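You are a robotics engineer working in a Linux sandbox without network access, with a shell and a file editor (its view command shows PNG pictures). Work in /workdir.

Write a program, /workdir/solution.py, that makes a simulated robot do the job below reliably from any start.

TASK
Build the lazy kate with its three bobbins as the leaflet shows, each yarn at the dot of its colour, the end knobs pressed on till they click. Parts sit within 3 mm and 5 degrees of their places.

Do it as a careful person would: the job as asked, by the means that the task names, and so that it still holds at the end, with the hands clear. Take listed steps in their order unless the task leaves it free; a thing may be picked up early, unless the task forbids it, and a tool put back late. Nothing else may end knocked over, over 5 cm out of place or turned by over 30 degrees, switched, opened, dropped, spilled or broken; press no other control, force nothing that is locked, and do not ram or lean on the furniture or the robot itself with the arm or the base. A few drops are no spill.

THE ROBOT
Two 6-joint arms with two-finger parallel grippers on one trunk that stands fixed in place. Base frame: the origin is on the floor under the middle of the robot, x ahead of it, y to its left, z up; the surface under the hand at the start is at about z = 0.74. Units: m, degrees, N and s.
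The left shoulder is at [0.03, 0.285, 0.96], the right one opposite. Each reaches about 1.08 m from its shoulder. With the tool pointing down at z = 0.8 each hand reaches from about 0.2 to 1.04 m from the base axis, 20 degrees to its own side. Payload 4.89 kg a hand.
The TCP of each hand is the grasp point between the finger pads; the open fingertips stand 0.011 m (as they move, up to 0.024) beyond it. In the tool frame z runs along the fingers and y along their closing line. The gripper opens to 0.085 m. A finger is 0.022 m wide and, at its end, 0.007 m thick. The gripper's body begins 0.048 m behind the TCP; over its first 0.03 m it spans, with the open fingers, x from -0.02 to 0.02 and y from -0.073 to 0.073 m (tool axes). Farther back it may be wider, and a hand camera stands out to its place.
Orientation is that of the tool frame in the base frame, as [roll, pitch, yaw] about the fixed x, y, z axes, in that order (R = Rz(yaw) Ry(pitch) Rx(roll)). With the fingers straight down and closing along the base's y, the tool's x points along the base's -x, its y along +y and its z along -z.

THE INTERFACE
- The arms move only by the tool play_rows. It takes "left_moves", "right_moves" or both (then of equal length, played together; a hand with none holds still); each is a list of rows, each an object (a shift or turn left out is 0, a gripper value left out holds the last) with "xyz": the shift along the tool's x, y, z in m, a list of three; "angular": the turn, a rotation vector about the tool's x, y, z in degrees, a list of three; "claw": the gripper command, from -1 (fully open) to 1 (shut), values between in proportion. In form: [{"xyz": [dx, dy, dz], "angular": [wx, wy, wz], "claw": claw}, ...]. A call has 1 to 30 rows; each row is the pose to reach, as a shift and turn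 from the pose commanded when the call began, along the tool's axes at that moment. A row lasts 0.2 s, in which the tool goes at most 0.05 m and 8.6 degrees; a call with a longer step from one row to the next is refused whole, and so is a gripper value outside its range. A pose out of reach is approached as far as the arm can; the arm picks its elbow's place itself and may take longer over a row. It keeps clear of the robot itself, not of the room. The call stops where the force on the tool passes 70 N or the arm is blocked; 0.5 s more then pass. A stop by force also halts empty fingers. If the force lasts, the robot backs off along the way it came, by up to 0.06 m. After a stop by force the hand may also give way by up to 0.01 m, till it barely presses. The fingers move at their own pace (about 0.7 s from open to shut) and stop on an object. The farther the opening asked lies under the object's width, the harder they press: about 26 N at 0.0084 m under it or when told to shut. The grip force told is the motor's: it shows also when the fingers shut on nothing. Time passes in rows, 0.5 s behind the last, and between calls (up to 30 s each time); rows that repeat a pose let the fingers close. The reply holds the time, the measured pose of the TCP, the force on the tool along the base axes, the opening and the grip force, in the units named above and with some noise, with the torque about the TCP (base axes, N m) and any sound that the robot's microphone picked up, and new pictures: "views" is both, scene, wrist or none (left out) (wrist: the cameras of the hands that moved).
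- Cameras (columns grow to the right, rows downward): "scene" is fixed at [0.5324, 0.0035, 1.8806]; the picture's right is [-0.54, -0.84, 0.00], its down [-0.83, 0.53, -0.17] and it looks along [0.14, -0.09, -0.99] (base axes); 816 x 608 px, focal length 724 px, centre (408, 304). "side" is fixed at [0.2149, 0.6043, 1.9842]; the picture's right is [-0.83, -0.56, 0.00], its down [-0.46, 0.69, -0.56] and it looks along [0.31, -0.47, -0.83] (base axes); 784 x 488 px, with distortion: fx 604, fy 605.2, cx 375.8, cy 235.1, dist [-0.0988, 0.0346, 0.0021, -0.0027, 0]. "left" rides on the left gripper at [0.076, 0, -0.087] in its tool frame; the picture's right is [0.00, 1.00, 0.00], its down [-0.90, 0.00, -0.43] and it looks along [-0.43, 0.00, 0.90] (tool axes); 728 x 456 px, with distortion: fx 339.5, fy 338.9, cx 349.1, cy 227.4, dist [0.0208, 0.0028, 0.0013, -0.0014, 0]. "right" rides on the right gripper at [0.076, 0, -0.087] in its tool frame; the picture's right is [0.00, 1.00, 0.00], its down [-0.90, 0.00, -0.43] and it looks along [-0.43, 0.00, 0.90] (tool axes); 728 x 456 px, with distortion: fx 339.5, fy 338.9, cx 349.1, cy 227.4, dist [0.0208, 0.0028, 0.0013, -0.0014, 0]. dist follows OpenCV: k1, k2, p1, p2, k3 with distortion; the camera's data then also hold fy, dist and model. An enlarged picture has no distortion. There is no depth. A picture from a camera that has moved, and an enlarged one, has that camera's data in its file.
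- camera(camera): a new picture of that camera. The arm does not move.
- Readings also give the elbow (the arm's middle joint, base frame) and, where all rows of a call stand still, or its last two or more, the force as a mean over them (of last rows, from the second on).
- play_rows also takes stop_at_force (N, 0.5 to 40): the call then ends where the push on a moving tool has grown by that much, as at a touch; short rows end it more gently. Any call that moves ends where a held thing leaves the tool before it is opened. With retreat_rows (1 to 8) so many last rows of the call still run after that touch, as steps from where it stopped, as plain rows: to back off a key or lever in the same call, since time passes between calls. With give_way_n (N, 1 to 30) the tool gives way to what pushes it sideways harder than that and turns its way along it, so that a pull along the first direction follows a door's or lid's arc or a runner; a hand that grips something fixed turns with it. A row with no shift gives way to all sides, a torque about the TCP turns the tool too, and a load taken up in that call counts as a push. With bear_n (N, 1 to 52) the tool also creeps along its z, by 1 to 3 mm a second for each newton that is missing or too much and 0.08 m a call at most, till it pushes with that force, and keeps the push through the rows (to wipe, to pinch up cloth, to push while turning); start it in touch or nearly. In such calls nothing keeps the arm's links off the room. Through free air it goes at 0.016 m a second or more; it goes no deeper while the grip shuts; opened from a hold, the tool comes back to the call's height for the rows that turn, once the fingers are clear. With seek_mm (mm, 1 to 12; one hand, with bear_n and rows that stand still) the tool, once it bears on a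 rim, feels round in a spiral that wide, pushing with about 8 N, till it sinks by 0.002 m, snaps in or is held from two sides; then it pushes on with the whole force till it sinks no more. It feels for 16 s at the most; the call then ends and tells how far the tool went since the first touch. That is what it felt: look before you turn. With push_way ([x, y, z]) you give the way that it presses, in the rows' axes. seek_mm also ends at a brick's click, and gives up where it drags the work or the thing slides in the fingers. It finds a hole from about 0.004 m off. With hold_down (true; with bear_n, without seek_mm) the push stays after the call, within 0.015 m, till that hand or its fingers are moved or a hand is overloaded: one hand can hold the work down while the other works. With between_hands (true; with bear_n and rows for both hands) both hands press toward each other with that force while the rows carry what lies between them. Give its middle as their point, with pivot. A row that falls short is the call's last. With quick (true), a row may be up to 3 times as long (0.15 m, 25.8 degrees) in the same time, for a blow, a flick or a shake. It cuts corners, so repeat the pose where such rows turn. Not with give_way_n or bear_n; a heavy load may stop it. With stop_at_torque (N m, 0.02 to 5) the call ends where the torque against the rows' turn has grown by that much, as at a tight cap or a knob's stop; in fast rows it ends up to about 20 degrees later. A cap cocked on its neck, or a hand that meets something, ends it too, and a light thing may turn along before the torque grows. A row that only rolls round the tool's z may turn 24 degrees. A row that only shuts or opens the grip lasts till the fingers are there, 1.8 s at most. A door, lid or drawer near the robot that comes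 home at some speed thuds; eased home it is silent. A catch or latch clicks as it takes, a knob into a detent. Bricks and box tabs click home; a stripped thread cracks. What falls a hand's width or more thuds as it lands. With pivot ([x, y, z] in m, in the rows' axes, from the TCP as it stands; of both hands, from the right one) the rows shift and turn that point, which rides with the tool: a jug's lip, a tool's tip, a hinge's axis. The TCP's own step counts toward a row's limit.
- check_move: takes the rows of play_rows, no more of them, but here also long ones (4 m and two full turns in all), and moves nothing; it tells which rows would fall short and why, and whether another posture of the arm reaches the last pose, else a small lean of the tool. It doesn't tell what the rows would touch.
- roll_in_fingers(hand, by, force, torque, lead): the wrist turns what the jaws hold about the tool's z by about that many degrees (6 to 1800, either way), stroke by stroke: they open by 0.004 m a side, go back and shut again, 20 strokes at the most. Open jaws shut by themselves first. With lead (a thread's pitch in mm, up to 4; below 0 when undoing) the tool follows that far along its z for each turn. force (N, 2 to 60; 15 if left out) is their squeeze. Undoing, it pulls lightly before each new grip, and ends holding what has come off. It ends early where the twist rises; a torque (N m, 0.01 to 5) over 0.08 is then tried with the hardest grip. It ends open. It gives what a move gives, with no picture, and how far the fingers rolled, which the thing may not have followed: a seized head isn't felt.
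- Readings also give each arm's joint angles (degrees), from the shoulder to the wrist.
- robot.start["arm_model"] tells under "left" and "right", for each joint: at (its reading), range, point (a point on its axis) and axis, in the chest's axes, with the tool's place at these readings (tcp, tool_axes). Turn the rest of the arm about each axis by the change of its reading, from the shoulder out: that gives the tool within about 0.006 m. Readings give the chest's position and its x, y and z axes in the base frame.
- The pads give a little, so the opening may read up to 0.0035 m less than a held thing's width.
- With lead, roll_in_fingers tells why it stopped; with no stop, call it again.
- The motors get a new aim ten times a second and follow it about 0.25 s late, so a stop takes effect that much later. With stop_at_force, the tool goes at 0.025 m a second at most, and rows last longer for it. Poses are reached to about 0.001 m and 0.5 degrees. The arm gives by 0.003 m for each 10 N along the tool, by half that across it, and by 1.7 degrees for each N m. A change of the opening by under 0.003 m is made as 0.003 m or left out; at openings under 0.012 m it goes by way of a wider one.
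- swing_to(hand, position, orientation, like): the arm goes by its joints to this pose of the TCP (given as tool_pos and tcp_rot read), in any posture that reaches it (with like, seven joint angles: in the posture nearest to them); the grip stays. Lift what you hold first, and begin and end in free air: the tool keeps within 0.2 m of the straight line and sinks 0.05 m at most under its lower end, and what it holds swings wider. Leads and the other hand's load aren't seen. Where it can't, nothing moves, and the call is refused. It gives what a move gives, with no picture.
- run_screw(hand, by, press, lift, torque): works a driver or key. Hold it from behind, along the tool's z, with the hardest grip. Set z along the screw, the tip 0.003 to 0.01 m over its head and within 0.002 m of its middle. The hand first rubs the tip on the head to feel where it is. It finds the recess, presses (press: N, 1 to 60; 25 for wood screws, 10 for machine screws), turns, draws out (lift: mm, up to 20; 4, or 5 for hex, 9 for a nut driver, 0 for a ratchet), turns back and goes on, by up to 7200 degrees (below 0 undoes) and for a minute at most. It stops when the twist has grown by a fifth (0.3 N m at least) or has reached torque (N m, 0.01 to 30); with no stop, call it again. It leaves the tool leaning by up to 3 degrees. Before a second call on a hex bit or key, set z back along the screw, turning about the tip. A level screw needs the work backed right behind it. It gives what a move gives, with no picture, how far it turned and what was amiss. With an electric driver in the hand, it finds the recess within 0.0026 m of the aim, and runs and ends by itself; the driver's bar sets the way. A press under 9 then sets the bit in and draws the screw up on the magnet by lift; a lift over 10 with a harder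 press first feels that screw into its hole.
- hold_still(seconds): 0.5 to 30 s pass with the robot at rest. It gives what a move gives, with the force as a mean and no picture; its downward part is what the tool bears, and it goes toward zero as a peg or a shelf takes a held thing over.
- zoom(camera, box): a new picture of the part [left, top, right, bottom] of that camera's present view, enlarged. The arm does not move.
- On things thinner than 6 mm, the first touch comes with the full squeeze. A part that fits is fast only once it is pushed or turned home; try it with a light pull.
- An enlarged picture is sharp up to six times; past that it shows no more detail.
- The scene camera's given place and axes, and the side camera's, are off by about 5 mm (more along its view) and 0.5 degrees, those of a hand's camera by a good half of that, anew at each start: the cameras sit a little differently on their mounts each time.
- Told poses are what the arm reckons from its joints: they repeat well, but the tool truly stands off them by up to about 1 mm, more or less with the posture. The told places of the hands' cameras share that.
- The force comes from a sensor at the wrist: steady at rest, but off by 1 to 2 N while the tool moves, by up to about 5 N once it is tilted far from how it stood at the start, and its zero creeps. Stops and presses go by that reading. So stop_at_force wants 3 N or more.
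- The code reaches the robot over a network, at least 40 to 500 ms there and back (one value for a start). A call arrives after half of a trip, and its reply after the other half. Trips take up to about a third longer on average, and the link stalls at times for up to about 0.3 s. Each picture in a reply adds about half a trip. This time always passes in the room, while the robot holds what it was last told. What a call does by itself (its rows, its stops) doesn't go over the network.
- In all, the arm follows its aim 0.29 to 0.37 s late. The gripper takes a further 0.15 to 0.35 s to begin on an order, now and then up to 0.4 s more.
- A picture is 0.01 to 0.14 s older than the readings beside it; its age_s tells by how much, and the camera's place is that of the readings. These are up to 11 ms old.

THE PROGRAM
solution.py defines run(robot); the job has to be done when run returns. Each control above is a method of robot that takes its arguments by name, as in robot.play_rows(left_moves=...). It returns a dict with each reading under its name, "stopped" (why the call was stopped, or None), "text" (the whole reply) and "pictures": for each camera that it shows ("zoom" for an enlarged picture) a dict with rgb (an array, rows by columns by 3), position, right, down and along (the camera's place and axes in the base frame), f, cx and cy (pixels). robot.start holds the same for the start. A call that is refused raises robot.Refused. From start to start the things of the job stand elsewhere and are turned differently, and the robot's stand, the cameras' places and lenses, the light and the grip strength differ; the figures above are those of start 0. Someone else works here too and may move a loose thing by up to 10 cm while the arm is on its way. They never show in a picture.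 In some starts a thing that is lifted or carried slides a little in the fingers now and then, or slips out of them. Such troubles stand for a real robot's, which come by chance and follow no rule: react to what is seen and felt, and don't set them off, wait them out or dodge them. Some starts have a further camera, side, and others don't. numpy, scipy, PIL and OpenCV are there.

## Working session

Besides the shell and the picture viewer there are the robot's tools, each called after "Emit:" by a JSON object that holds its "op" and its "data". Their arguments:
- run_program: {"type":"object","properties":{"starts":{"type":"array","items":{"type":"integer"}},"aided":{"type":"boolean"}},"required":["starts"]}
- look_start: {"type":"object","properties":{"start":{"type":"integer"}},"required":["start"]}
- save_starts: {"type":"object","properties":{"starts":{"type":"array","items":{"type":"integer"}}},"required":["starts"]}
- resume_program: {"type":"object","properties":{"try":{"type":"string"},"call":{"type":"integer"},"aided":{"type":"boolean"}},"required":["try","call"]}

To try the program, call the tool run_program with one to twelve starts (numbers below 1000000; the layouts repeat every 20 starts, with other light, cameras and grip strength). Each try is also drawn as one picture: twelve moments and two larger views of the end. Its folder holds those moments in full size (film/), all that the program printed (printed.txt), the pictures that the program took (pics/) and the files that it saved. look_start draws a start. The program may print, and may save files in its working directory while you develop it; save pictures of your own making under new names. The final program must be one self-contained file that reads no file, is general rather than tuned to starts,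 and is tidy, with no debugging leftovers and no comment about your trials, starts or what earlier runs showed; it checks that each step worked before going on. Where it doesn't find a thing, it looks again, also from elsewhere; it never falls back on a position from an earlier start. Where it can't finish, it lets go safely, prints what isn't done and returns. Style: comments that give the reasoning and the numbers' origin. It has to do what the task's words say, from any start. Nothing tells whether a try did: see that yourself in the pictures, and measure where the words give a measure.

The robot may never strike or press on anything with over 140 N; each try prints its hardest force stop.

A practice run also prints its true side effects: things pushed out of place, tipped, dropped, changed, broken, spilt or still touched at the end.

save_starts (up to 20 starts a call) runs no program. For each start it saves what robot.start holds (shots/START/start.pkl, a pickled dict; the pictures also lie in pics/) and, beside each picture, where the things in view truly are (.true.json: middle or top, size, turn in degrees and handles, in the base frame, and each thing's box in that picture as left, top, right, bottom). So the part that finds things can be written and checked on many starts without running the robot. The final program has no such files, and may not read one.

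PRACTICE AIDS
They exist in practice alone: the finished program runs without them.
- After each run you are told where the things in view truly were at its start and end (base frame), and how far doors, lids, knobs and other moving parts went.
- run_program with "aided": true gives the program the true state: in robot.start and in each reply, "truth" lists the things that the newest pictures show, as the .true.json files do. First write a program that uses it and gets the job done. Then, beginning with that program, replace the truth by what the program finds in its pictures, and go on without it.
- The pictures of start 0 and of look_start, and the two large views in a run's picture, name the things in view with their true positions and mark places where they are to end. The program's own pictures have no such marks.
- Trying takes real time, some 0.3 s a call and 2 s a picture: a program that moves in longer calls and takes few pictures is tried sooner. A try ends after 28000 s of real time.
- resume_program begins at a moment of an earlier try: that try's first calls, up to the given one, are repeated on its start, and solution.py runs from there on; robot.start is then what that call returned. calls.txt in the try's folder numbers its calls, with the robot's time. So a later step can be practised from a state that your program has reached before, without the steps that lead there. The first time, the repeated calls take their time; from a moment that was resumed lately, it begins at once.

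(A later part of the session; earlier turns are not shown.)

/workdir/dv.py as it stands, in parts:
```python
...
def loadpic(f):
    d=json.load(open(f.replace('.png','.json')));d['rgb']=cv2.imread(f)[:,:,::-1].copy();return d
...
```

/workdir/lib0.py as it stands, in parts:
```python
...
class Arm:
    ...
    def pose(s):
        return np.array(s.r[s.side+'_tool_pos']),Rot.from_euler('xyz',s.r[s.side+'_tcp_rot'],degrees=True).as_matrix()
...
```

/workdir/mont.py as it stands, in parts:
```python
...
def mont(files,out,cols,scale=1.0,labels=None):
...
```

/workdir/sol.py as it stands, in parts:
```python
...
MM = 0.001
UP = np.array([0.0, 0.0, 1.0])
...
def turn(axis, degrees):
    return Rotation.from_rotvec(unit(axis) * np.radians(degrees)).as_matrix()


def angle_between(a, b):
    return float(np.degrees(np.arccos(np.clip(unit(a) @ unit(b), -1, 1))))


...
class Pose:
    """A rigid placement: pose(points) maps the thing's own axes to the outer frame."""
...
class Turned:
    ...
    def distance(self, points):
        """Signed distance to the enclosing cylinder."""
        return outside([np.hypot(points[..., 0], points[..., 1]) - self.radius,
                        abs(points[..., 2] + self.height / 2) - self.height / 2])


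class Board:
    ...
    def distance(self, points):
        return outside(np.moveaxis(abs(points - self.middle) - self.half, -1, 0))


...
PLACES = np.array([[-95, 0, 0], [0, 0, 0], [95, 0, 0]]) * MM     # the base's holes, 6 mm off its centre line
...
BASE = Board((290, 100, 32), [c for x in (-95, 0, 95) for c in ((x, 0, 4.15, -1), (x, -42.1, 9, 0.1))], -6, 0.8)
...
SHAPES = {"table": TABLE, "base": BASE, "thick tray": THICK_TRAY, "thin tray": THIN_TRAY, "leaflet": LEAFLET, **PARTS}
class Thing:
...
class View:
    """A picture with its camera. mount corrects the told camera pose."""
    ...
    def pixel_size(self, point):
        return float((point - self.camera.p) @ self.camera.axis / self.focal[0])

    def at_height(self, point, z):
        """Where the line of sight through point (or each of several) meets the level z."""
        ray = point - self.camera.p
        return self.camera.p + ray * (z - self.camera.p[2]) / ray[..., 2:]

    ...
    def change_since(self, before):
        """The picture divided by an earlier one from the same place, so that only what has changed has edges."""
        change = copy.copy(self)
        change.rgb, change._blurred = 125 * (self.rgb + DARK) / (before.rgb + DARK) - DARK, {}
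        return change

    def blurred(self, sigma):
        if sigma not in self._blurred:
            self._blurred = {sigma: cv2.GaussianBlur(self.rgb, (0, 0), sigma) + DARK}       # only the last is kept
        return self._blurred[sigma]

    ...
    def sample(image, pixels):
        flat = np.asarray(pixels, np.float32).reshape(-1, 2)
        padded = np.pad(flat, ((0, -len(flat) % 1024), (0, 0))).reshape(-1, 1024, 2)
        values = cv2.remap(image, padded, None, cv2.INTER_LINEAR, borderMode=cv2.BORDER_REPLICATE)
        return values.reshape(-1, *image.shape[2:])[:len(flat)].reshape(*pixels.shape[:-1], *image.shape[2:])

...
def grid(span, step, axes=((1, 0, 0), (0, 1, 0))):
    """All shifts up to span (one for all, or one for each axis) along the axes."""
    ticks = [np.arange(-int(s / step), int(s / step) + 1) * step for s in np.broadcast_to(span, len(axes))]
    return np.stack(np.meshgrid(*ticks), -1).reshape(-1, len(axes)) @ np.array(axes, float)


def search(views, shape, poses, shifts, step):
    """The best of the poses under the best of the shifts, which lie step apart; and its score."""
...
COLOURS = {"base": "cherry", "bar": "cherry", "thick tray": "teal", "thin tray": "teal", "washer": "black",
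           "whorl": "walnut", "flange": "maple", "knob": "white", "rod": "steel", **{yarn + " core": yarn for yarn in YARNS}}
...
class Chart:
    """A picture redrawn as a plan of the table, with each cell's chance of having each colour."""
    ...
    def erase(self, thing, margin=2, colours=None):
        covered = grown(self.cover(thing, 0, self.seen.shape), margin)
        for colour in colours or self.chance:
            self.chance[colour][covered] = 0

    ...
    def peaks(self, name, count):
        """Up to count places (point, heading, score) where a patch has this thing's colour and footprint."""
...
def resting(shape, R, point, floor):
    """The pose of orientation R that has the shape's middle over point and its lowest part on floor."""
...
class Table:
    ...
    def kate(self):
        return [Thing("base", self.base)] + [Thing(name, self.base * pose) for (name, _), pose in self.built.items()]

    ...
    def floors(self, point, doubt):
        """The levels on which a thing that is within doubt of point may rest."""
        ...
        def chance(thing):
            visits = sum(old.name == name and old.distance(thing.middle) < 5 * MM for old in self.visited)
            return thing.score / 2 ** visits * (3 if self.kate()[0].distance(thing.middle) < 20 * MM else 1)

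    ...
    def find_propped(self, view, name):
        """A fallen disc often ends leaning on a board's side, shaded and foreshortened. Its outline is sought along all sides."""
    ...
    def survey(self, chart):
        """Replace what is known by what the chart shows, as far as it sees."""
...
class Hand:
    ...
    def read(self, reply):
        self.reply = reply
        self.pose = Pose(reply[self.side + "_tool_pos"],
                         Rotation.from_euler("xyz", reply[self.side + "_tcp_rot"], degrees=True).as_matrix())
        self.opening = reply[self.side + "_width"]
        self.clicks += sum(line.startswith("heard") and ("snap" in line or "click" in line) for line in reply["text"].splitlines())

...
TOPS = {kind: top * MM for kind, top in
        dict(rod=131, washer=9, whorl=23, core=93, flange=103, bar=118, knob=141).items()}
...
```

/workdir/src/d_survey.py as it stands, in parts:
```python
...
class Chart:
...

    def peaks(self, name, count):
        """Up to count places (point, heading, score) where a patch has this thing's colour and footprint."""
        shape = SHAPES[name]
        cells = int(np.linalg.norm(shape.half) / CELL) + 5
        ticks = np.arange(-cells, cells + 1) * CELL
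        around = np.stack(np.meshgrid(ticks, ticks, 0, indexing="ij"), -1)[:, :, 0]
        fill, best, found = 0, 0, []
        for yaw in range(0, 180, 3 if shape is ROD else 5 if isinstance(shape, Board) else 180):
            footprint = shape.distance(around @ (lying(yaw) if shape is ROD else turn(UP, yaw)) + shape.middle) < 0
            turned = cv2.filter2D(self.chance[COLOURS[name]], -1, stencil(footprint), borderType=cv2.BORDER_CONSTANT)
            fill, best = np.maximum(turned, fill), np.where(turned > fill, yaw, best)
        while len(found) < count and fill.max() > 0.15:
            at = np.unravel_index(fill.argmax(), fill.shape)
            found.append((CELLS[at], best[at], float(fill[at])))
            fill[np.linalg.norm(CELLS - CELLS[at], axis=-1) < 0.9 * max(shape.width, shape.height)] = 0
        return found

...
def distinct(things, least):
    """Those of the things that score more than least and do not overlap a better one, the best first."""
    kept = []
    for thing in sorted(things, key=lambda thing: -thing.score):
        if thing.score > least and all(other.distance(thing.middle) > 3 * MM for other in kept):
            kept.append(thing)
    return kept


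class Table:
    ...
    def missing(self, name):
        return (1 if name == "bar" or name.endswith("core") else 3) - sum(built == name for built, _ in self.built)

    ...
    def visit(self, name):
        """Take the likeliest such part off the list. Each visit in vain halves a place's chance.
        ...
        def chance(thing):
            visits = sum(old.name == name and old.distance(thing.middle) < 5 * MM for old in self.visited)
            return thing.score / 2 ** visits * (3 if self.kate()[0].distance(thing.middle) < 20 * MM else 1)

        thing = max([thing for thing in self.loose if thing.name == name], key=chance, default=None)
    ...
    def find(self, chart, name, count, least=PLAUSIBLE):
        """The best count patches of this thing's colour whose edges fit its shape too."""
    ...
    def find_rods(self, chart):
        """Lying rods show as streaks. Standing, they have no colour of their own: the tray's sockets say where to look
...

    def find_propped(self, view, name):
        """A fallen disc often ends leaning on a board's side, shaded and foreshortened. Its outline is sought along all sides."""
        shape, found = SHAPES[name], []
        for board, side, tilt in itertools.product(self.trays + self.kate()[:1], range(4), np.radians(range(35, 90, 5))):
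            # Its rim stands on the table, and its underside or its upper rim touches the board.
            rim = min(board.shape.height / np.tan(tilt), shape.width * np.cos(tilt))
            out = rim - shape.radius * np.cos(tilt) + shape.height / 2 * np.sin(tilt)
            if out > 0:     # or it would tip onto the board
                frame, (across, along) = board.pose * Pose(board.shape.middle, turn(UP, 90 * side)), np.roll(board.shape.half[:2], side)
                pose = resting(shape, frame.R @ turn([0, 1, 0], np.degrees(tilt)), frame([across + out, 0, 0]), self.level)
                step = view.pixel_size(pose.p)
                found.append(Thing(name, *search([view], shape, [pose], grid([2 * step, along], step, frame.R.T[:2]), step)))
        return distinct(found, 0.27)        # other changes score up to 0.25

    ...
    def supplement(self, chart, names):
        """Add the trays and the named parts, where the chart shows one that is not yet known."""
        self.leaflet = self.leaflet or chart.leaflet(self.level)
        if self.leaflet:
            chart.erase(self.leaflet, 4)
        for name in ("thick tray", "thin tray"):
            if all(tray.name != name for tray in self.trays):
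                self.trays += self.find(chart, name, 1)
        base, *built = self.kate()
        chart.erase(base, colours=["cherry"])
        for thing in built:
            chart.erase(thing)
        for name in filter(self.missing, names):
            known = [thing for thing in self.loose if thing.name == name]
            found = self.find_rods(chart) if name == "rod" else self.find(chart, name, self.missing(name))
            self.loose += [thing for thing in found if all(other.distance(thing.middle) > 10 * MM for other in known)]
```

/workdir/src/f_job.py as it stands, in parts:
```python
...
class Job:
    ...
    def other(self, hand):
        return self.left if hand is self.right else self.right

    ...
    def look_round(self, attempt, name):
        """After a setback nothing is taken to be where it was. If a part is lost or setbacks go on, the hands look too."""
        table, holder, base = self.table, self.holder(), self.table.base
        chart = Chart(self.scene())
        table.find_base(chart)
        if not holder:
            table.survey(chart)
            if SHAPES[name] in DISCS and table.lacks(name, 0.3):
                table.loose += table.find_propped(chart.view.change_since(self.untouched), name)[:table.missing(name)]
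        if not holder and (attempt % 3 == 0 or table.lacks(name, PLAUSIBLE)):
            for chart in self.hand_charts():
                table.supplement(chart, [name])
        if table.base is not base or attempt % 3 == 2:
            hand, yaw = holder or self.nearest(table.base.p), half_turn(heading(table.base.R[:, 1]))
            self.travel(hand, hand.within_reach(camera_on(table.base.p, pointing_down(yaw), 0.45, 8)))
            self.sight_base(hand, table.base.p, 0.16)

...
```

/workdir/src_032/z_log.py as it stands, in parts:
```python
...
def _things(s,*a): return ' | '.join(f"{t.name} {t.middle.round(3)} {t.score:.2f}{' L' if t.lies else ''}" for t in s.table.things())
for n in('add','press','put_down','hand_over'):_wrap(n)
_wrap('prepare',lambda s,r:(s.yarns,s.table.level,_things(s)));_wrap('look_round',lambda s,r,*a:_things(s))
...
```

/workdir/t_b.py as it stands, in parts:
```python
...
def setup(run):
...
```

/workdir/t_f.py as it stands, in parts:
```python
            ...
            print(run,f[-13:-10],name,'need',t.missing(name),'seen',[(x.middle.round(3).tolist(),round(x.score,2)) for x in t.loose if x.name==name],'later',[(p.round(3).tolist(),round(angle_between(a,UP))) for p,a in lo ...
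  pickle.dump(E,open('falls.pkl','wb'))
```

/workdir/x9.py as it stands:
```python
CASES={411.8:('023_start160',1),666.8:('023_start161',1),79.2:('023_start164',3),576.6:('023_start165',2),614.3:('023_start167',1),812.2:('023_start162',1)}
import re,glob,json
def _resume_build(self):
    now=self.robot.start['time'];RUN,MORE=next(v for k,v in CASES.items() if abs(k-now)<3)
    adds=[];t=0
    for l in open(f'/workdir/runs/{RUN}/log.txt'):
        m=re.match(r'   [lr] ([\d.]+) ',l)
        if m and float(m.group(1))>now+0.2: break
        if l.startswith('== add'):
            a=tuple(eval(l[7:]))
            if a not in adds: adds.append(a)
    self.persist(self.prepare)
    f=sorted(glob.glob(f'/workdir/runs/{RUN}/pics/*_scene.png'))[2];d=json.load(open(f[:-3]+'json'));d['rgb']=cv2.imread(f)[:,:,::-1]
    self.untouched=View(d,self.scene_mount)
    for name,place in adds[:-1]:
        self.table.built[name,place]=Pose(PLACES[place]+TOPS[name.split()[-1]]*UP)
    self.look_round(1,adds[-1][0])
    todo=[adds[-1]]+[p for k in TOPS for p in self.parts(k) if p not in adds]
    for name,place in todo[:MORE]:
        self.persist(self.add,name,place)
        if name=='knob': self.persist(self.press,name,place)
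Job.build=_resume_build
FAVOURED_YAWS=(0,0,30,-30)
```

```bash
cd /workdir && cat > t_a.py <<'E'
from t_b import *
import pickle
E=pickle.load(open('falls.pkl','rb'))
def slants(tilts):
    return [turn(UP, way) @ turn([0, 1, 0], tilt) for tilt in tilts for way in range(0, 360, 360 if tilt==0 else 15 if 40 < tilt < 140 else 30)]
def find_fallen(self,chart,before,name):
    view, shape, found = chart.view.change_since(before), SHAPES[name], []
    change=np.linalg.norm(np.log(view.sample(view.blurred(0.7), chart.pixels) / 125), axis=-1)
    new=np.clip(change/0.15-1,0,1)*(1-chart.chance['table']-chart.chance['teal'])*chart.seen
    chart.chance[COLOURS[name]]=new.astype(np.float32)
    for thing in self.kate()[1:]+[t for t in self.loose if t.score>0.3]: chart.erase(thing,1)
    for point,_,fill in chart.peaks(name,4):
        step=view.pixel_size(point)
        poses=[]
        for R,floor in itertools.product(slants((0,20,35,50,65,80,90)),self.floors(point,25*MM)):
            poses.append(resting(shape,R,view.at_height(point,resting(shape,R,point,floor)(shape.middle)[2]),floor))
        t=Thing(name,*search([view],shape,poses,grid(shape.radius*0.6,step),step));t.fill=fill
        found.append(t)
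    return found,chart.chance[COLOURS[name]]
ims=[];last=None
for run,f,built,name,locs in E:
    if run!=last: t,mount,fs=setup(run);before=View(loadpic(fs[2]),mount);last=run
    t.built={(n,p):Pose(PLACES[p]+TOPS[n.split()[-1]]*UP) for n,p in built}
    c=Chart(View(loadpic(f),mount));t.survey(c)
    old=t.find_propped(c.view.change_since(before),name)
    t0=time.time();r,m=find_fallen(t,c,before,name)
    S=lambda x:(x.middle.round(3).tolist(),round(angle_between(x.pose.axis,UP)),round(x.score,2))
    print(run,f[-13:-10],name,f'{time.time()-t0:.0f}s old',[S(x) for x in old],'\n     new',[S(x)+(round(x.fill,2),) for x in r],flush=True)
    ims.append(cv2.cvtColor((m[:,100:480]*255).astype(np.uint8),cv2.COLOR_GRAY2BGR))
mont(ims,'m.png',5,1.0,[e[0][-3:]+' '+e[1][-13:-10] for e in E])
E
timeout 570 python t_a.py
```

```text
023_start160 165 washer 1s old [] 
     new [([0.688, 0.09, 0.781], 20, 0.71, 0.97)]
023_start160 238 whorl 2s old [([0.718, -0.044, 0.766], 55, 0.53)] 
     new [([0.722, -0.044, 0.8], 65, 0.48, 0.77)]
023_start160 284 whorl 2s old [([0.718, -0.044, 0.766], 55, 0.53)] 
     new [([0.722, -0.044, 0.8], 65, 0.47, 0.77)]
023_start160 307 whorl 2s old [([0.718, -0.044, 0.766], 55, 0.53)] 
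     new [([0.723, -0.044, 0.8], 65, 0.51, 0.72)]
023_start161 424 flange 8s old [([0.596, 0.016, 0.766], 65, 0.43)] 
     new [([0.706, 0.15, 0.798], 65, 0.27, 0.42), ([0.607, 0.041, 0.799], 90, 0.27, 0.39), ([0.566, 0.034, 0.767], 80, 0.32, 0.37), ([0.639, 0.108, 0.798], 65, 0.29, 0.35)]
023_start165 247 whorl 9s old [] 
     new [([0.741, -0.083, 0.756], 20, 0.57, 0.66), ([0.777, -0.087, 0.768], 65, 0.32, 0.22), ([0.616, 0.1, 0.798], 50, 0.29, 0.22), ([0.668, 0.048, 0.766], 50, 0.33, 0.19)]
023_start165 353 flange 9s old [([0.624, -0.019, 0.764], 50, 0.49)] 
     new [([0.63, -0.019, 0.767], 65, 0.28, 0.34), ([0.672, 0.048, 0.764], 50, 0.3, 0.27), ([0.599, 0.112, 0.764], 50, 0.29, 0.27), ([0.745, -0.014, 0.764], 50, 0.31, 0.26)]
023_start165 388 flange 8s old [([0.624, -0.019, 0.764], 50, 0.48)] 
     new [([0.608, 0.077, 0.796], 50, 0.29, 0.39), ([0.638, -0.021, 0.796], 50, 0.32, 0.34), ([0.613, 0.11, 0.796], 50, 0.27, 0.31), ([0.672, 0.048, 0.764], 50, 0.3, 0.27)]
033_start242 231 whorl 2s old [] 
     new [([0.692, -0.078, 0.788], 20, 0.51, 0.43), ([0.765, -0.072, 0.794], 35, 0.42, 0.18)]
033_start242 264 whorl 7s old [] 
     new [([0.682, -0.078, 0.747], 0, 0.48, 0.47), ([0.714, -0.051, 0.8], 90, 0.21, 0.29), ([0.591, -0.463, 0.759], 0, 0.63, 0.2), ([0.765, -0.072, 0.794], 35, 0.44, 0.19)]
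033_start243 211 whorl 4s old [([0.632, -0.083, 0.767], 55, 0.48)] 
     new [([0.632, -0.083, 0.766], 50, 0.43, 0.74), ([0.555, -0.432, 0.759], 0, 0.62, 0.16), ([0.727, 0.06, 0.788], 20, 0.45, 0.15)]
033_start247 179 whorl 4s old [] 
     new [([0.546, -0.008, 0.766], 50, 0.3, 0.29), ([0.577, -0.191, 0.759], 0, 0.51, 0.26), ([0.627, -0.115, 0.757], 20, 0.41, 0.2)]
033_start249 105 washer 0s old [] 
     new [([1.005, 0.201, 0.754], 50, 0.41, 0.83)]
033_start249 144 washer 1s old [] 
     new [([1.005, 0.201, 0.754], 50, 0.41, 0.82), ([0.748, -0.055, 0.787], 65, 0.26, 0.18)]
033_start249 172 washer 1s old [] 
     new [([1.005, 0.201, 0.754], 50, 0.41, 0.82), ([0.753, -0.068, 0.784], 35, 0.41, 0.19)]
033_start252 333 flange 6s old [([0.794, -0.252, 0.769], 85, 0.3), ([0.522, -0.069, 0.769], 85, 0.3)] 
     new [([0.547, -0.057, 0.754], 20, 0.62, 0.61), ([0.554, 0.002, 0.769], 80, 0.23, 0.33), ([0.541, 0.018, 0.8], 65, 0.29, 0.32), ([0.715, -0.072, 0.8], 65, 0.33, 0.3)]
033_start256 215 whorl 0s old [] 
     new []
```

View /workdir/m.png

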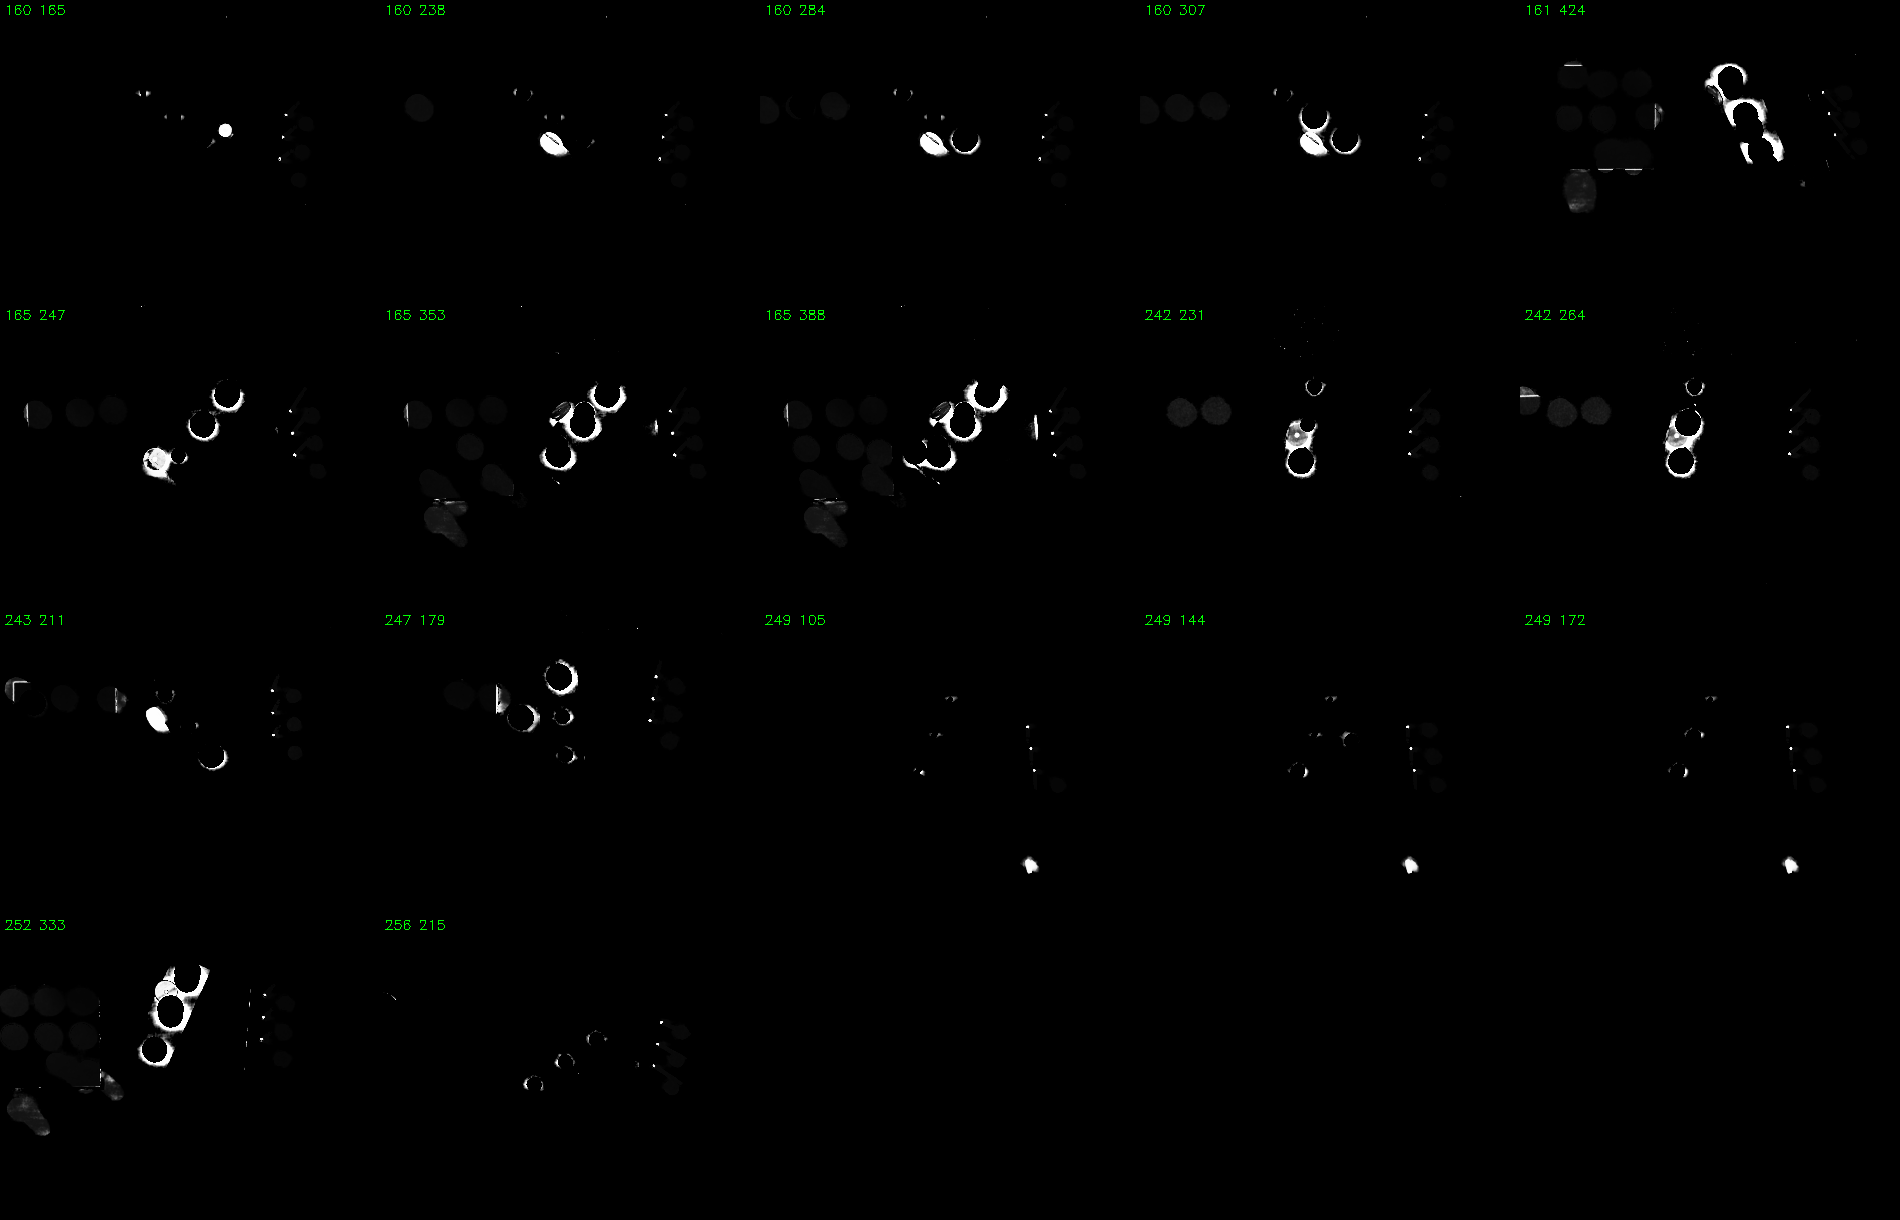

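```bash
cd /workdir && cat > ed.py <<'E'
def sub(f,a,b):
    f='/workdir/src/'+f;s=open(f).read();assert s.count(a)==1,(f,a,s.count(a));open(f,'w').write(s.replace(a,b))
E
python - <<'E'
from ed import sub
f='d_survey.py'
sub(f,'''    def peaks(self, name, count):
        """Up to count places (point, heading, score) where a patch has this thing's colour and footprint."""
''','''    def peaks(self, name, count, colour=None):
        """Up to count places (point, heading, score) where a patch has this thing's footprint, and its colour or the given one."""
''')
sub(f,"cv2.filter2D(self.chance[COLOURS[name]], -1,","cv2.filter2D(self.chance[colour or COLOURS[name]], -1,")
sub(f,'''    def find_propped(self, view, name):
        """A fallen disc often ends leaning on a board's side, shaded and foreshortened. Its outline is sought along all sides."""
        shape, found = SHAPES[name], []
        for board,''','''    def find_fallen(self, chart, before, name):
        """A fallen disc may end shaded and foreshortened, but it has changed the picture since before."""
        view, shape, found = chart.view.change_since(before), SHAPES[name], []
        # The grain changes a picture by up to 15 %. Where it is bare now, a part has only been taken away.
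        changed = np.clip(np.linalg.norm(np.log(view.sample(view.blurred(0.7), chart.pixels) / 125), axis=-1) / 0.15 - 1, 0, 1)
        chart.chance["new"] = changed * (chart.seen - chart.chance["table"] - chart.chance["teal"])
        for thing in self.kate()[1:] + self.loose:
            chart.erase(thing, 1, ["new"])
        for point, _, fill in chart.peaks(name, 3, "new"):
            floor = max(self.floors(point, 0), default=self.level)
            found.append(Thing(name, resting(shape, np.eye(3), view.at_height(point, floor + shape.height), floor), 0.6 * fill))

        # Leaning on a board's side, it may be lost in the bobbins' shadows. So its outline is sought along all sides.
        for board,''')
sub(f,"        return distinct(found, 0.27)        # other changes score up to 0.25","        return distinct(found, 0.27)[:self.missing(name)]       # other changes score up to 0.25")
sub(f,'''            return thing.score / 2 ** visits * (3 if self.kate()[0].distance(thing.middle) < 20 * MM else 1)
''','''            return thing.score / 2 ** visits * (3 if self.floors(thing.middle, 0) == [self.level + BASE.height] else 1)
''')
sub(f,'''            known = [thing for thing in self.loose if thing.name == name]
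            found = self.find_rods(chart) if name == "rod" else self.find(chart, name, self.missing(name))
            self.loose += [thing for thing in found if all(other.distance(thing.middle) > 10 * MM for other in known)]
''','''            self.note(self.find_rods(chart) if name == "rod" else self.find(chart, name, self.missing(name)))

    def note(self, found):
        self.loose += [thing for thing in found
                       if all(other.distance(thing.middle) > 10 * MM for other in self.loose if other.name == thing.name)]
''')
sub('f_job.py',"table.loose += table.find_propped(chart.view.change_since(self.untouched), name)[:table.missing(name)]","table.note(table.find_fallen(chart, self.untouched, name))")
E
python build.py src/z_log.py && cat > t_a.py <<'E'
from t_b import *
import pickle
E=pickle.load(open('falls.pkl','rb'));last=None
for run,f,built,name,locs in E:
    if run!=last: t,mount,fs=setup(run);before=View(loadpic(fs[2]),mount);last=run
    t.built={(n,p):Pose(PLACES[p]+TOPS[n.split()[-1]]*UP) for n,p in built}
    c=Chart(View(loadpic(f),mount));t.survey(c)
    t0=time.time();r=t.find_fallen(c,before,name)
    S=lambda x:(x.middle.round(3).tolist(),round(angle_between(x.pose.axis,UP)),round(x.score,2))
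    t.note(r)
    print(run,f[-13:-10],name,f'{time.time()-t0:.0f}s',[S(x) for x in r],'->',S(t.visit(name)),flush=True)
E
timeout 570 python t_a.py; for s in 241 242 244 249 252 256; do echo $s; grep -n "DROP" -A3 runs/033_start$s/log.txt | grep "DROP\|fly" | cut -c1-90; done
```

```text
023_start160 165 washer 2s [([0.688, 0.09, 0.776], 0, 0.58)] -> ([0.688, 0.09, 0.776], 0, 0.58)
023_start160 238 whorl 1s [([0.718, -0.044, 0.766], 55, 0.53), ([0.715, -0.042, 0.746], 0, 0.46)] -> ([0.718, -0.044, 0.766], 55, 0.53)
023_start160 284 whorl 2s [([0.718, -0.044, 0.766], 55, 0.53), ([0.715, -0.042, 0.746], 0, 0.46)] -> ([0.715, -0.042, 0.746], 0, 0.46)
023_start160 307 whorl 1s [([0.718, -0.044, 0.766], 55, 0.53)] -> ([0.718, -0.044, 0.766], 55, 0.53)
023_start161 424 flange 1s [([0.596, 0.016, 0.766], 65, 0.43)] -> ([0.596, 0.016, 0.766], 65, 0.43)
023_start165 247 whorl 2s [] -> ([0.75, -0.083, 0.779], 0, 0.29)
023_start165 353 flange 1s [([0.624, -0.019, 0.764], 50, 0.49)] -> ([0.713, -0.361, 0.757], 0, 0.55)
023_start165 388 flange 2s [([0.624, -0.019, 0.764], 50, 0.48)] -> ([0.72, -0.085, 0.745], 0, 0.49)
033_start242 231 whorl 2s [] -> ([0.587, -0.466, 0.747], 0, 0.37)
033_start242 264 whorl 2s [([0.706, -0.086, 0.779], 0, 0.28)] -> ([0.706, -0.086, 0.779], 0, 0.28)
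033_start243 211 whorl 1s [([0.632, -0.083, 0.767], 55, 0.48), ([0.628, -0.082, 0.747], 0, 0.44)] -> ([0.632, -0.083, 0.767], 55, 0.48)
033_start247 179 whorl 1s [] -> ([0.625, -0.123, 0.747], 0, 0.33)
033_start249 105 washer 1s [([1.006, 0.205, 0.744], 0, 0.5)] -> ([0.726, 0.262, 0.772], 0, 0.55)
033_start249 144 washer 1s [([1.006, 0.205, 0.744], 0, 0.49)] -> ([1.006, 0.205, 0.744], 0, 0.49)
033_start249 172 washer 1s [([1.006, 0.205, 0.744], 0, 0.49)] -> ([1.006, 0.205, 0.744], 0, 0.49)
033_start252 333 flange 1s [([0.794, -0.252, 0.769], 85, 0.3)] -> ([0.554, -0.056, 0.777], 0, 0.29)
033_start256 215 whorl 1s [] -> ([0.588, -0.461, 0.759], 0, 0.41)
241
79:!! DROP rod 7 9 [0.6376 0.0914 1.0639]
81-   l 104.3 fly [0.33 0.55 1.12] e [ 1.6  0.7 -0.6] [-0.   0.  -0.2] F [-0.4, -0.2, 0.5]
242
201:!! DROP washer 0 11 [0.7064 0.2551 0.8909]
203-   l 207.5 fly [0.33 0.55 1.12] e [ 0.9  0.6 -2. ] [-0.2 -0.2 -0.1] F [0.0, -0.5, 0.4]
261:!! DROP whorl 2 11 [ 0.6197 -0.2828  0.9615]
263-   r 272.2 fly [ 0.33 -0.55  1.12] e [1.8 0.2 1.8] [ 0.   0.1 -0.1] F [-0.4, 0.2, -1.4
337:!! DROP whorl 8 10 [ 0.6978 -0.0515  0.9619]
339-   r 345.2 fly [ 0.33 -0.55  1.12] e [ 0.6 -0.2  0.1] [0.1 0.  0.2] F [-0.6, 0.8, -0.8
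340-   r 353.5 fly [ 0.6645 -0.0383  1.1307] e [ 0.7 -0.3 -1.4] [0.  0.1 0.1] F [-0.7, 0.2
244
133:!! DROP washer 0 13 [0.7211 0.3498 0.8896]
135-   l 147.8 fly [0.33 0.55 1.12] e [-2.7 -1.2 -1.4] [-0.1 -0.1 -0. ] F [0.2, -0.7, -0.3
343:!! DROP red core 5 11 [ 0.6797 -0.152   1.0059]
345-   r 334.8 fly [ 0.33 -0.55  1.12] e [-1.2  0.7 -1.2] [ 0.4 -0.  -0.2] F [1.0, 0.9, -1
249
136:!! DROP washer 6 12 [0.7857 0.1134 0.965 ]
138-   l 150.5 fly [0.33 0.55 1.12] e [-0.6 -1.3  0.2] [-0.2  0.1  0.4] F [-0.5, -0.1, 0.4
195:!! DROP washer 7 11 [0.6935 0.046  0.9651]
197-   l 209.7 fly [0.33 0.55 1.12] e [-3.  -1.2 -0.4] [-0.2 -0.2  0.3] F [-0.8, -0.3, -0.
252
409:!! DROP flange 8 11 [ 0.5743 -0.0398  0.962 ]
411-   r 378.3 fly [ 0.33 -0.55  1.12] e [ 2.4 -0.7 -0.9] [ 0.1 -0.2  0.4] F [0.5, 0.8, 0.
467:!! DROP flange 5 13 [ 0.6579 -0.3071  0.9619]
469-   r 431.1 fly [ 0.33 -0.55  1.12] e [-1.   1.7  0. ] [-0.1  0.  -0.2] F [0.6, 0.8, 1.
256
241:!! DROP washer 2 13 [0.6443 0.2805 0.9677]
243-   l 240.1 fly [0.33 0.55 1.12] e [-2.6 -2.  -2.1] [ 0.1 -0.3  0. ] F [0.3, -0.3, 0.4]
304:!! DROP whorl 1 16 [ 0.5872 -0.4599  0.9206]
306-   r 318.0 fly [ 0.33 -0.55  1.12] e [ 2.7 -0.9  1.3] [-0.2  0.1  0.3] F [-0.1, -0.1, 
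516:!! DROP flange 12 16 [ 0.712  -0.0213  0.9619]
518-   r 522.5 fly [ 0.33 -0.55  1.12] e [-3.   1.9 -3.4] [ 0.2 -0.2 -0.3] F [-0.1, 0.5, -
574:!! DROP flange 3 10 [ 0.7158 -0.2267  0.9618]
576-   r 581.3 fly [ 0.33 -0.55  1.12] e [ 1.7 -1.7 -1.3] [ 0.  -0.2  0.5] F [0.5, 0.2, 0.
```

```bash
cd /workdir && python - <<'E'
from ed import sub
sub('d_survey.py',"all(other.distance(thing.middle) > 3 * MM for other in kept)","all(other.distance(thing.middle) > 10 * MM for other in kept)")
E
for c in "241 104.3" "242 345.2" "244 334.8" "249 209.7" "252 431.1"; do set -- $c; grep -B1 " $2 s" runs/033_start$1/calls.txt | head -2 | tr '\n' '|'; echo $1; done; grep -n "== add \['flange', 2\]" -B3 -A8 runs/033_start256/log.txt | head -14 | cut -c1-120; grep " 6[12].\.. s" runs/033_start256/calls.txt
```

```text
49 100.6 s play_rows|50 104.3 s play_rows|241
195 341.2 s play_rows|196 345.2 s play_rows|242
194 331.0 s play_rows|195 334.8 s play_rows|244
116 205.5 s play_rows|117 209.7 s play_rows|249
262 426.6 s play_rows|263 431.1 s play_rows|252
611-   r 618.5 release [ 0.7235 -0.01    0.9541] e [ 0.1 -0.  -0.4] [-0. -0. -0.] F [0.1, 0.2, -0.5] w 0.0679 {'opening'
612-    look confirm call 350
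613-    fit confirm 0.54 [ 0.7231 -0.0103  0.8745] d [ 0.5 -0.4 -0.8] lean [0.1 0.1] n1 0.1s
614:== add ['flange', 2]
615-    options left yaw 40 lean 15 rating 24.6 gap -3.9
616-    options right yaw -80 lean 0 rating 23.5 gap -5.2
617-    options right yaw -80 lean 0 rating 23.5 gap -5.2
618-   r 628.2 fly [ 0.7161 -0.0544  0.9541] e [ 0.2 -0.7 -0.5] [ 0.2  0.  -0.2] F [-0.3, 0.8, -0.1] w 0.0679 {'opening'
619-    look pick call 353
620-    fit locate 0.12 [ 0.7112 -0.055   0.7822] d [-4.9 -0.6 -0.1] lean [-0.  -0.1] n4 0.2s
621-    fit locate 0.14 [ 0.7089 -0.0726  0.7687] d [ -6.2 -28.8 -32.9] lean [-16.3 -54.9] n264 4.1s
622-!! locate the flange is not where it was
--
624-!! add the flange is not where it was
347 610.9 s play_rows
348 616.2 s play_rows
349 618.5 s play_rows
350 618.6 s zoom
351 625.1 s check_move
352 628.2 s play_rows
353 628.3 s zoom
```

```bash
cd /workdir && sed -i "1s/.*/CASES={100.6:('033_start241',2),341.2:('033_start242',2),331.0:('033_start244',1),205.5:('033_start249',2),426.6:('033_start252',2),625.1:('033_start256',1)}/" x9.py && sed -i 's/^FAVOURED_YAWS=.*/FAVOURED_YAWS=(0,0,30,-30,0,60)/' x9.py && sed -i "s/for n in('add','press','put_down','hand_over')/for n in('add','press','put_down','hand_over','draw_out')/" src/z_log.py && python build.py src/z_log.py x9.py && python -m pyflakes sol.py
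```

```text
python3.13: No module named pyflakes
```

Emit:
{"op": "resume_program", "data": {"try": "033_start252", "call": 262}}

```text
start 252: the program ran to its end; ended at 720 s after 144 calls; force stops 0; side effects: none; picture: runs/035_start252/film.png
truly, at the start (base frame, m): lazy kate base middle [0.608, -0.049, 0.756], turned -24.0 degrees; steel rod middle [0.558, 0.189, 0.822], turned -94.0 degrees; brake washer middle [0.577, 0.239, 0.772], turned -94.0 degrees; grooved whorl middle [0.571, -0.268, 0.759], turned -89.0 degrees; wound core middle [0.732, -0.32, 0.787], turned -155.0 degrees; bobbin flange middle [0.658, -0.266, 0.757], turned -89.0 degrees; steel rod middle [0.613, 0.185, 0.822], turned -94.0 degrees; brake washer middle [0.647, 0.234, 0.772], turned -94.0 degrees; grooved whorl middle [0.573, -0.355, 0.759], turned -89.0 degrees; wound core middle [0.843, -0.415, 0.775], turned -85.0 degrees; bobbin flange middle [0.66, -0.353, 0.757], turned -89.0 degrees; steel rod middle [0.668, 0.181, 0.822], turned -94.0 degrees; brake washer middle [0.717, 0.229, 0.772], turned -94.0 degrees; grooved whorl middle [0.575, -0.442, 0.759], turned -89.0 degrees; wound core middle [0.748, -0.244, 0.787], turned -72.0 degrees; bobbin flange middle [0.662, -0.44, 0.757], turned -89.0 degrees
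truly, at the end (base frame, m): lazy kate base middle [0.608, -0.049, 0.756], turned -24.0 degrees; steel rod middle [0.524, -0.005, 0.827], turned -95.0 degrees; brake washer middle [0.698, -0.083, 0.777], turned -93.0 degrees; grooved whorl middle [0.611, -0.044, 0.789], turned -89.0 degrees; wound core middle [0.524, -0.005, 0.831], turned -155.0 degrees; bobbin flange middle [0.611, -0.043, 0.871], turned -123.0 degrees; steel rod middle [0.698, -0.083, 0.827], turned -94.0 degrees; brake washer middle [0.611, -0.044, 0.777], turned -99.0 degrees; grooved whorl middle [0.524, -0.005, 0.789], turned -87.0 degrees; wound core middle [0.611, -0.043, 0.831], turned -85.0 degrees; bobbin flange middle [0.525, -0.004, 0.871], turned -89.0 degrees; steel rod middle [0.611, -0.044, 0.827], turned -95.0 degrees; brake washer middle [0.524, -0.005, 0.777], turned -95.0 degrees; grooved whorl middle [0.698, -0.082, 0.789], turned -88.0 degrees; wound core middle [0.698, -0.082, 0.831], turned -72.0 degrees; bobbin flange middle [0.699, -0.082, 0.871], turned -87.0 degrees
Setback: the base is not to be seen
Setback: the base is not to be seen
Setback: the base is not to be seen
Setback: the flange had to be drawn into the open
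Not done: bar at the yellow dot, knob at the red dot, knob at the yellow dot, knob at the blue dot, click at the red dot, click at the yellow dot, click at the blue dot
```

```bash
cd /workdir && sed -n '/== add/,$p' runs/035_start252/log.txt | grep -v "options\|look " | sed 's/base \[.*thin tray[^|]*|//' | cut -c1-330 | head -36
```

```text
== add ['flange', 1]
   r 622.2 fly [ 0.5538 -0.0553  0.9534] e [-0.5 -0.6 -1.5] [-0.2  0.   0.2] F [0.0, 0.4, 1.4] w 0.068 {'opening': np.float64(0.068)} 
    fit locate 0.51 [ 0.5549 -0.055   0.7823] d [1.1 0.3 0.6] lean [-0.1 -0.1] n4 0.1s
    fit locate 0.41 [ 0.5532 -0.0546  0.7856] d [  4.8  -6.5 -15.3] lean [-7.6  3. ] n264 4.3s
    locate flange [ 0.5549 -0.055   0.7773] axis [-0. -0.  1.]
== draw_out []
   r 636.0 fly [ 0.5504 -0.0628  0.8368] e [-0.2 -0.  -0.5] [ 0.2 -0.  -0. ] F [0.7, -0.5, 2.8] w 0.0 {'opening': 0} 
   r 639.4 draw_out [ 0.5504 -0.0628  0.7988] e [-0.6  0.1  8.8] [ 0.2 -0.  -0. ] F [1.2, 0.0, 2.6] w 0.0 {'stop_at_force': 4} ["stopped in row 14 (right hand): the force on the tool changed by as much as was asked; the commanded pose now lies on the row's line, as far along as the tool g"]
   r 642.7 draw_out [ 0.5255 -0.1064  0.8076] e [ 0.3 -0.2 -2.6] [0. 0. 0.] F [0.5, 0.6, 3.1] w 0.0 {'bear_n': 5, 'push_way': [0.7095707365365209, -0.0012298180742318365, 0.7046331367445926]} 
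!! pick the flange had to be drawn into the open
!! add the flange had to be drawn into the open
   r 647.1 fly [ 0.33 -0.55  1.12] e [0.1 1.8 1.4] [-0.1  0.1 -0.2] F [-0.2, 1.0, 0.2] w 0.0 {'opening': None} 
    look_round  flange [ 0.655 -0.321  0.757] 0.57 | flange [ 0.537 -0.089  0.745] 0.14 | bar [0.65  0.35  0.774] 0.48 | knob [0.696 0.291 0.779] 0.53 | knob [0.555 0.302 0.779] 0.50 | knob [0.625 0.296 0.779] 0.47 | flange [ 0.541 -0.088  0.763] 0.62 | flange [ 0.794 -0.252  0.768] 0.30 | table [0.   0.   0.72] 1.00 | leaflet [
== add ['flange', 1]
   r 656.2 fly [ 0.5361 -0.099   0.9534] e [-0.1 -0.1 -2.2] [-0.5  0.2 -0.2] F [-0.5, 0.2, 1.7] w 0.0683 {'opening': np.float64(0.068)} 
    fit locate 0.60 [ 0.5407 -0.0907  0.7662] d [  4.2  10.2 -32.4] lean [-17.5 -37.9] n4 0.1s
    fit locate 0.69 [ 0.5407 -0.0909  0.7669] d [  3.    3.4 -34. ] lean [-18.2 -39.5] n264 4.3s
    locate flange [ 0.5423 -0.0875  0.7637] axis [-0.32 -0.69  0.65]
   r 664.3 hover_over [ 0.537  -0.0989  0.8242] e [-0.3  0.2 -1. ] [-0.1 -0.1  0.1] F [1.4, 0.2, 2.7] w 0.0683  
    fit locate 0.45 [ 0.5405 -0.0912  0.7678] d [  3.    9.4 -31.7] lean [-17.9 -40. ] n4 0.2s
    fit locate 0.44 [ 0.5406 -0.0912  0.7677] d [  1.7   2.3 -33.3] lean [-17.9 -39.8] n264 5.8s
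    locate flange [ 0.5421 -0.0877  0.7646] axis [-0.31 -0.7   0.65]
   r 672.0 hover_over [ 0.5369 -0.0993  0.8261] e [ 0.2  0.2 -0.3] [-0.3  0.2 -0.2] F [1.4, 0.8, 2.1] w 0.0683  
   r 674.9 pick [ 0.5369 -0.0993  0.7753] e [0.3 0.2 0. ] [-0.2  0.2 -0.2] F [1.5, 0.1, 3.5] w 0.0683 {'stop_at_force': 8} 
   r 677.0 pick [ 0.537  -0.0992  0.7753] e [0.1 0.1 0.1] [0.2 0.2 0. ] F [1.0, 0.7, 2.8] w 0.0561 {'opening': 0} 
    pick [ 0.3  0.  11.5] [0. 0.]
   r 681.5 fly [ 0.6468 -0.0438  0.9542] e [-0.5  0.1 -0.2] [-0.1 -0.   0.2] F [0.2, 0.4, 1.6] w 0.0561 {'opening': None} 
    fit fitted 0.55 [ 0.6463 -0.0428  0.9427] d [0.2 0.9 0.2] lean [0.5 0.6] n1 0.2s
    fit fitted 0.55 [ 0.6463 -0.0428  0.9427] d [0.2 0.9 0.2] lean [0.5 0.6] n1 0.0s
    gauge [ 0.   0.9 11.3] [-0.5  0.5] yaw -180.0
    fit sight_tip 0.55 [ 0.6119 -0.0419  0.9027] d [0.3 1.9 0. ] lean [-0.3  0. ] n1 0.1s
   r 683.9 poise [ 0.6118 -0.0429  0.936 ] e [ 0.1 -0.3 -0. ] [-0.1 -0.   0.2] F [-0.4, 0.6, 1.3] w 0.0561  
   r 689.2 lower [ 0.6118 -0.043   0.885 ] e [0.1 0.1 1.8] [ 0.  -0.   0.1] F [-0.4, 0.2, 4.8] w 0.0561 {'stop_at_force': 7} 
    lower depth 37.2 of 39.0 off [-0.1  0. ]
   r 691.6 release [ 0.6119 -0.043   0.9534] e [-0.5 -0.2 -0.9] [ 0.  -0.   0.1] F [-0.1, 0.1, 0.6] w 0.068 {'opening': np.float64(0.068)} 
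    fit confirm 0.63 [ 0.6123 -0.0419  0.8756] d [ 0.5 -0.   0.9] lean [0.1 0. ] n1 0.1s
```

Emit:
{"op": "resume_program", "data": {"try": "033_start244", "call": 194}}

```text
start 244: the program ran to its end; ended at 520 s after 95 calls; force stops 0; side effects: none; picture: runs/036_start244/film.png
truly, at the start (base frame, m): lazy kate base middle [0.645, 0.035, 0.756], turned 25.0 degrees; steel rod middle [0.588, 0.259, 0.822], turned -74.0 degrees; brake washer middle [0.588, 0.312, 0.772], turned -74.0 degrees; grooved whorl middle [0.573, -0.178, 0.759], turned -90.0 degrees; wound core middle [0.747, -0.265, 0.787], turned -90.0 degrees; bobbin flange middle [0.672, -0.164, 0.757], turned 60.0 degrees; steel rod middle [0.64, 0.274, 0.822], turned -74.0 degrees; brake washer middle [0.655, 0.331, 0.772], turned -74.0 degrees; grooved whorl middle [0.573, -0.265, 0.759], turned -90.0 degrees; wound core middle [0.783, -0.389, 0.787], turned 173.0 degrees; bobbin flange middle [0.66, -0.265, 0.757], turned -90.0 degrees; steel rod middle [0.693, 0.289, 0.822], turned -74.0 degrees; brake washer middle [0.723, 0.351, 0.772], turned -74.0 degrees; grooved whorl middle [0.584, -0.361, 0.759], turned 16.0 degrees; wound core middle [0.747, -0.178, 0.787], turned -90.0 degrees; bobbin flange middle [0.673, -0.375, 0.757], turned 12.0 degrees
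truly, at the end (base frame, m): lazy kate base middle [0.645, 0.035, 0.756], turned 25.0 degrees; steel rod middle [0.643, 0.04, 0.827], turned -74.0 degrees; brake washer middle [0.642, 0.041, 0.777], turned -65.0 degrees; grooved whorl middle [0.556, 0.001, 0.789], turned -90.0 degrees; wound core middle [0.555, 0.001, 0.831], turned -15.0 degrees; bobbin flange middle [0.672, -0.164, 0.757], turned 59.0 degrees; steel rod middle [0.556, 0.001, 0.827], turned -76.0 degrees; brake washer middle [0.728, 0.08, 0.777], turned -62.0 degrees; grooved whorl middle [0.643, 0.041, 0.789], turned -90.0 degrees; wound core middle [0.783, -0.389, 0.787], turned 173.0 degrees; bobbin flange middle [0.661, -0.265, 0.757], turned -90.0 degrees; steel rod middle [0.729, 0.08, 0.827], turned -74.0 degrees; brake washer middle [0.556, 0.001, 0.777], turned -70.0 degrees; grooved whorl middle [0.729, 0.08, 0.789], turned 13.0 degrees; wound core middle [0.747, -0.178, 0.787], turned -90.0 degrees; bobbin flange middle [0.673, -0.375, 0.757], turned 12.0 degrees
Setback: the red core had to be drawn into the open
Setback: the red core had to be drawn into the open
Not done: yellow core at the yellow dot, blue core at the blue dot, flange at the red dot, flange at the yellow dot, flange at the blue dot, bar at the yellow dot, knob at the red dot, knob at the yellow dot, knob at the blue dot, click at the red dot, click at the yellow dot, click at the blue dot
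```

Emit:
{"op": "resume_program", "data": {"try": "033_start242", "call": 195}}

```text
start 242: the program ran to its end; ended at 813 s after 212 calls; force stops 0; side effects: none; picture: runs/037_start242/film.png
truly, at the start (base frame, m): lazy kate base middle [0.662, -0.046, 0.756], turned 170.0 degrees; steel rod middle [0.62, 0.207, 0.822], turned -92.0 degrees; brake washer middle [0.636, 0.257, 0.772], turned -92.0 degrees; grooved whorl middle [0.618, -0.282, 0.759], turned -87.0 degrees; wound core middle [0.791, -0.336, 0.787], turned 74.0 degrees; bobbin flange middle [0.723, -0.248, 0.757], turned -75.0 degrees; steel rod middle [0.675, 0.205, 0.822], turned -92.0 degrees; brake washer middle [0.706, 0.255, 0.772], turned -92.0 degrees; grooved whorl middle [0.623, -0.369, 0.759], turned -87.0 degrees; wound core middle [0.827, -0.474, 0.787], turned -133.0 degrees; bobbin flange middle [0.709, -0.365, 0.757], turned -87.0 degrees; steel rod middle [0.73, 0.204, 0.822], turned -92.0 degrees; brake washer middle [0.776, 0.253, 0.772], turned -92.0 degrees; grooved whorl middle [0.594, -0.461, 0.759], turned 125.0 degrees; wound core middle [0.792, -0.274, 0.787], turned -87.0 degrees; bobbin flange middle [0.719, -0.476, 0.757], turned 153.0 degrees
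truly, at the end (base frame, m): lazy kate base middle [0.662, -0.046, 0.756], turned 170.0 degrees; steel rod middle [0.567, -0.036, 0.827], turned -92.0 degrees; brake washer middle [0.66, -0.052, 0.778], turned -93.0 degrees; grooved whorl middle [0.755, -0.069, 0.789], turned -82.0 degrees; wound core middle [0.791, -0.336, 0.787], turned 74.0 degrees; bobbin flange middle [0.723, -0.248, 0.757], turned -75.0 degrees; steel rod middle [0.755, -0.069, 0.827], turned -92.0 degrees; brake washer middle [0.567, -0.035, 0.778], turned -95.0 degrees; grooved whorl middle [0.687, -0.09, 0.78], turned -85.0 degrees; wound core middle [0.827, -0.474, 0.787], turned -133.0 degrees; bobbin flange middle [0.709, -0.365, 0.757], turned -87.0 degrees; steel rod middle [0.66, -0.05, 0.827], turned -111.0 degrees; brake washer middle [0.754, -0.068, 0.777], turned -42.0 degrees; grooved whorl middle [0.66, -0.051, 0.792], turned 106.0 degrees; wound core middle [0.792, -0.274, 0.787], turned -87.0 degrees; bobbin flange middle [0.719, -0.476, 0.757], turned 153.0 degrees
Setback: the fingers met something on their way to the whorl
Setback: the whorl is not seen in its place
Setback: the whorl had to be drawn into the open
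Setback: the fingers met something on their way to the whorl
Setback: the fingers met something on their way to the whorl
Setback: the fingers met something on their way to the whorl
Giving up: 6 attempts failed
Not done: whorl at the yellow dot, whorl at the blue dot, red core at the red dot, yellow core at the yellow dot, blue core at the blue dot, flange at the red dot, flange at the yellow dot, flange at the blue dot, bar at the yellow dot, knob at the red dot, knob at the yellow dot, knob at the blue dot, click at the red dot, click at the yellow dot, click at the blue dot
```

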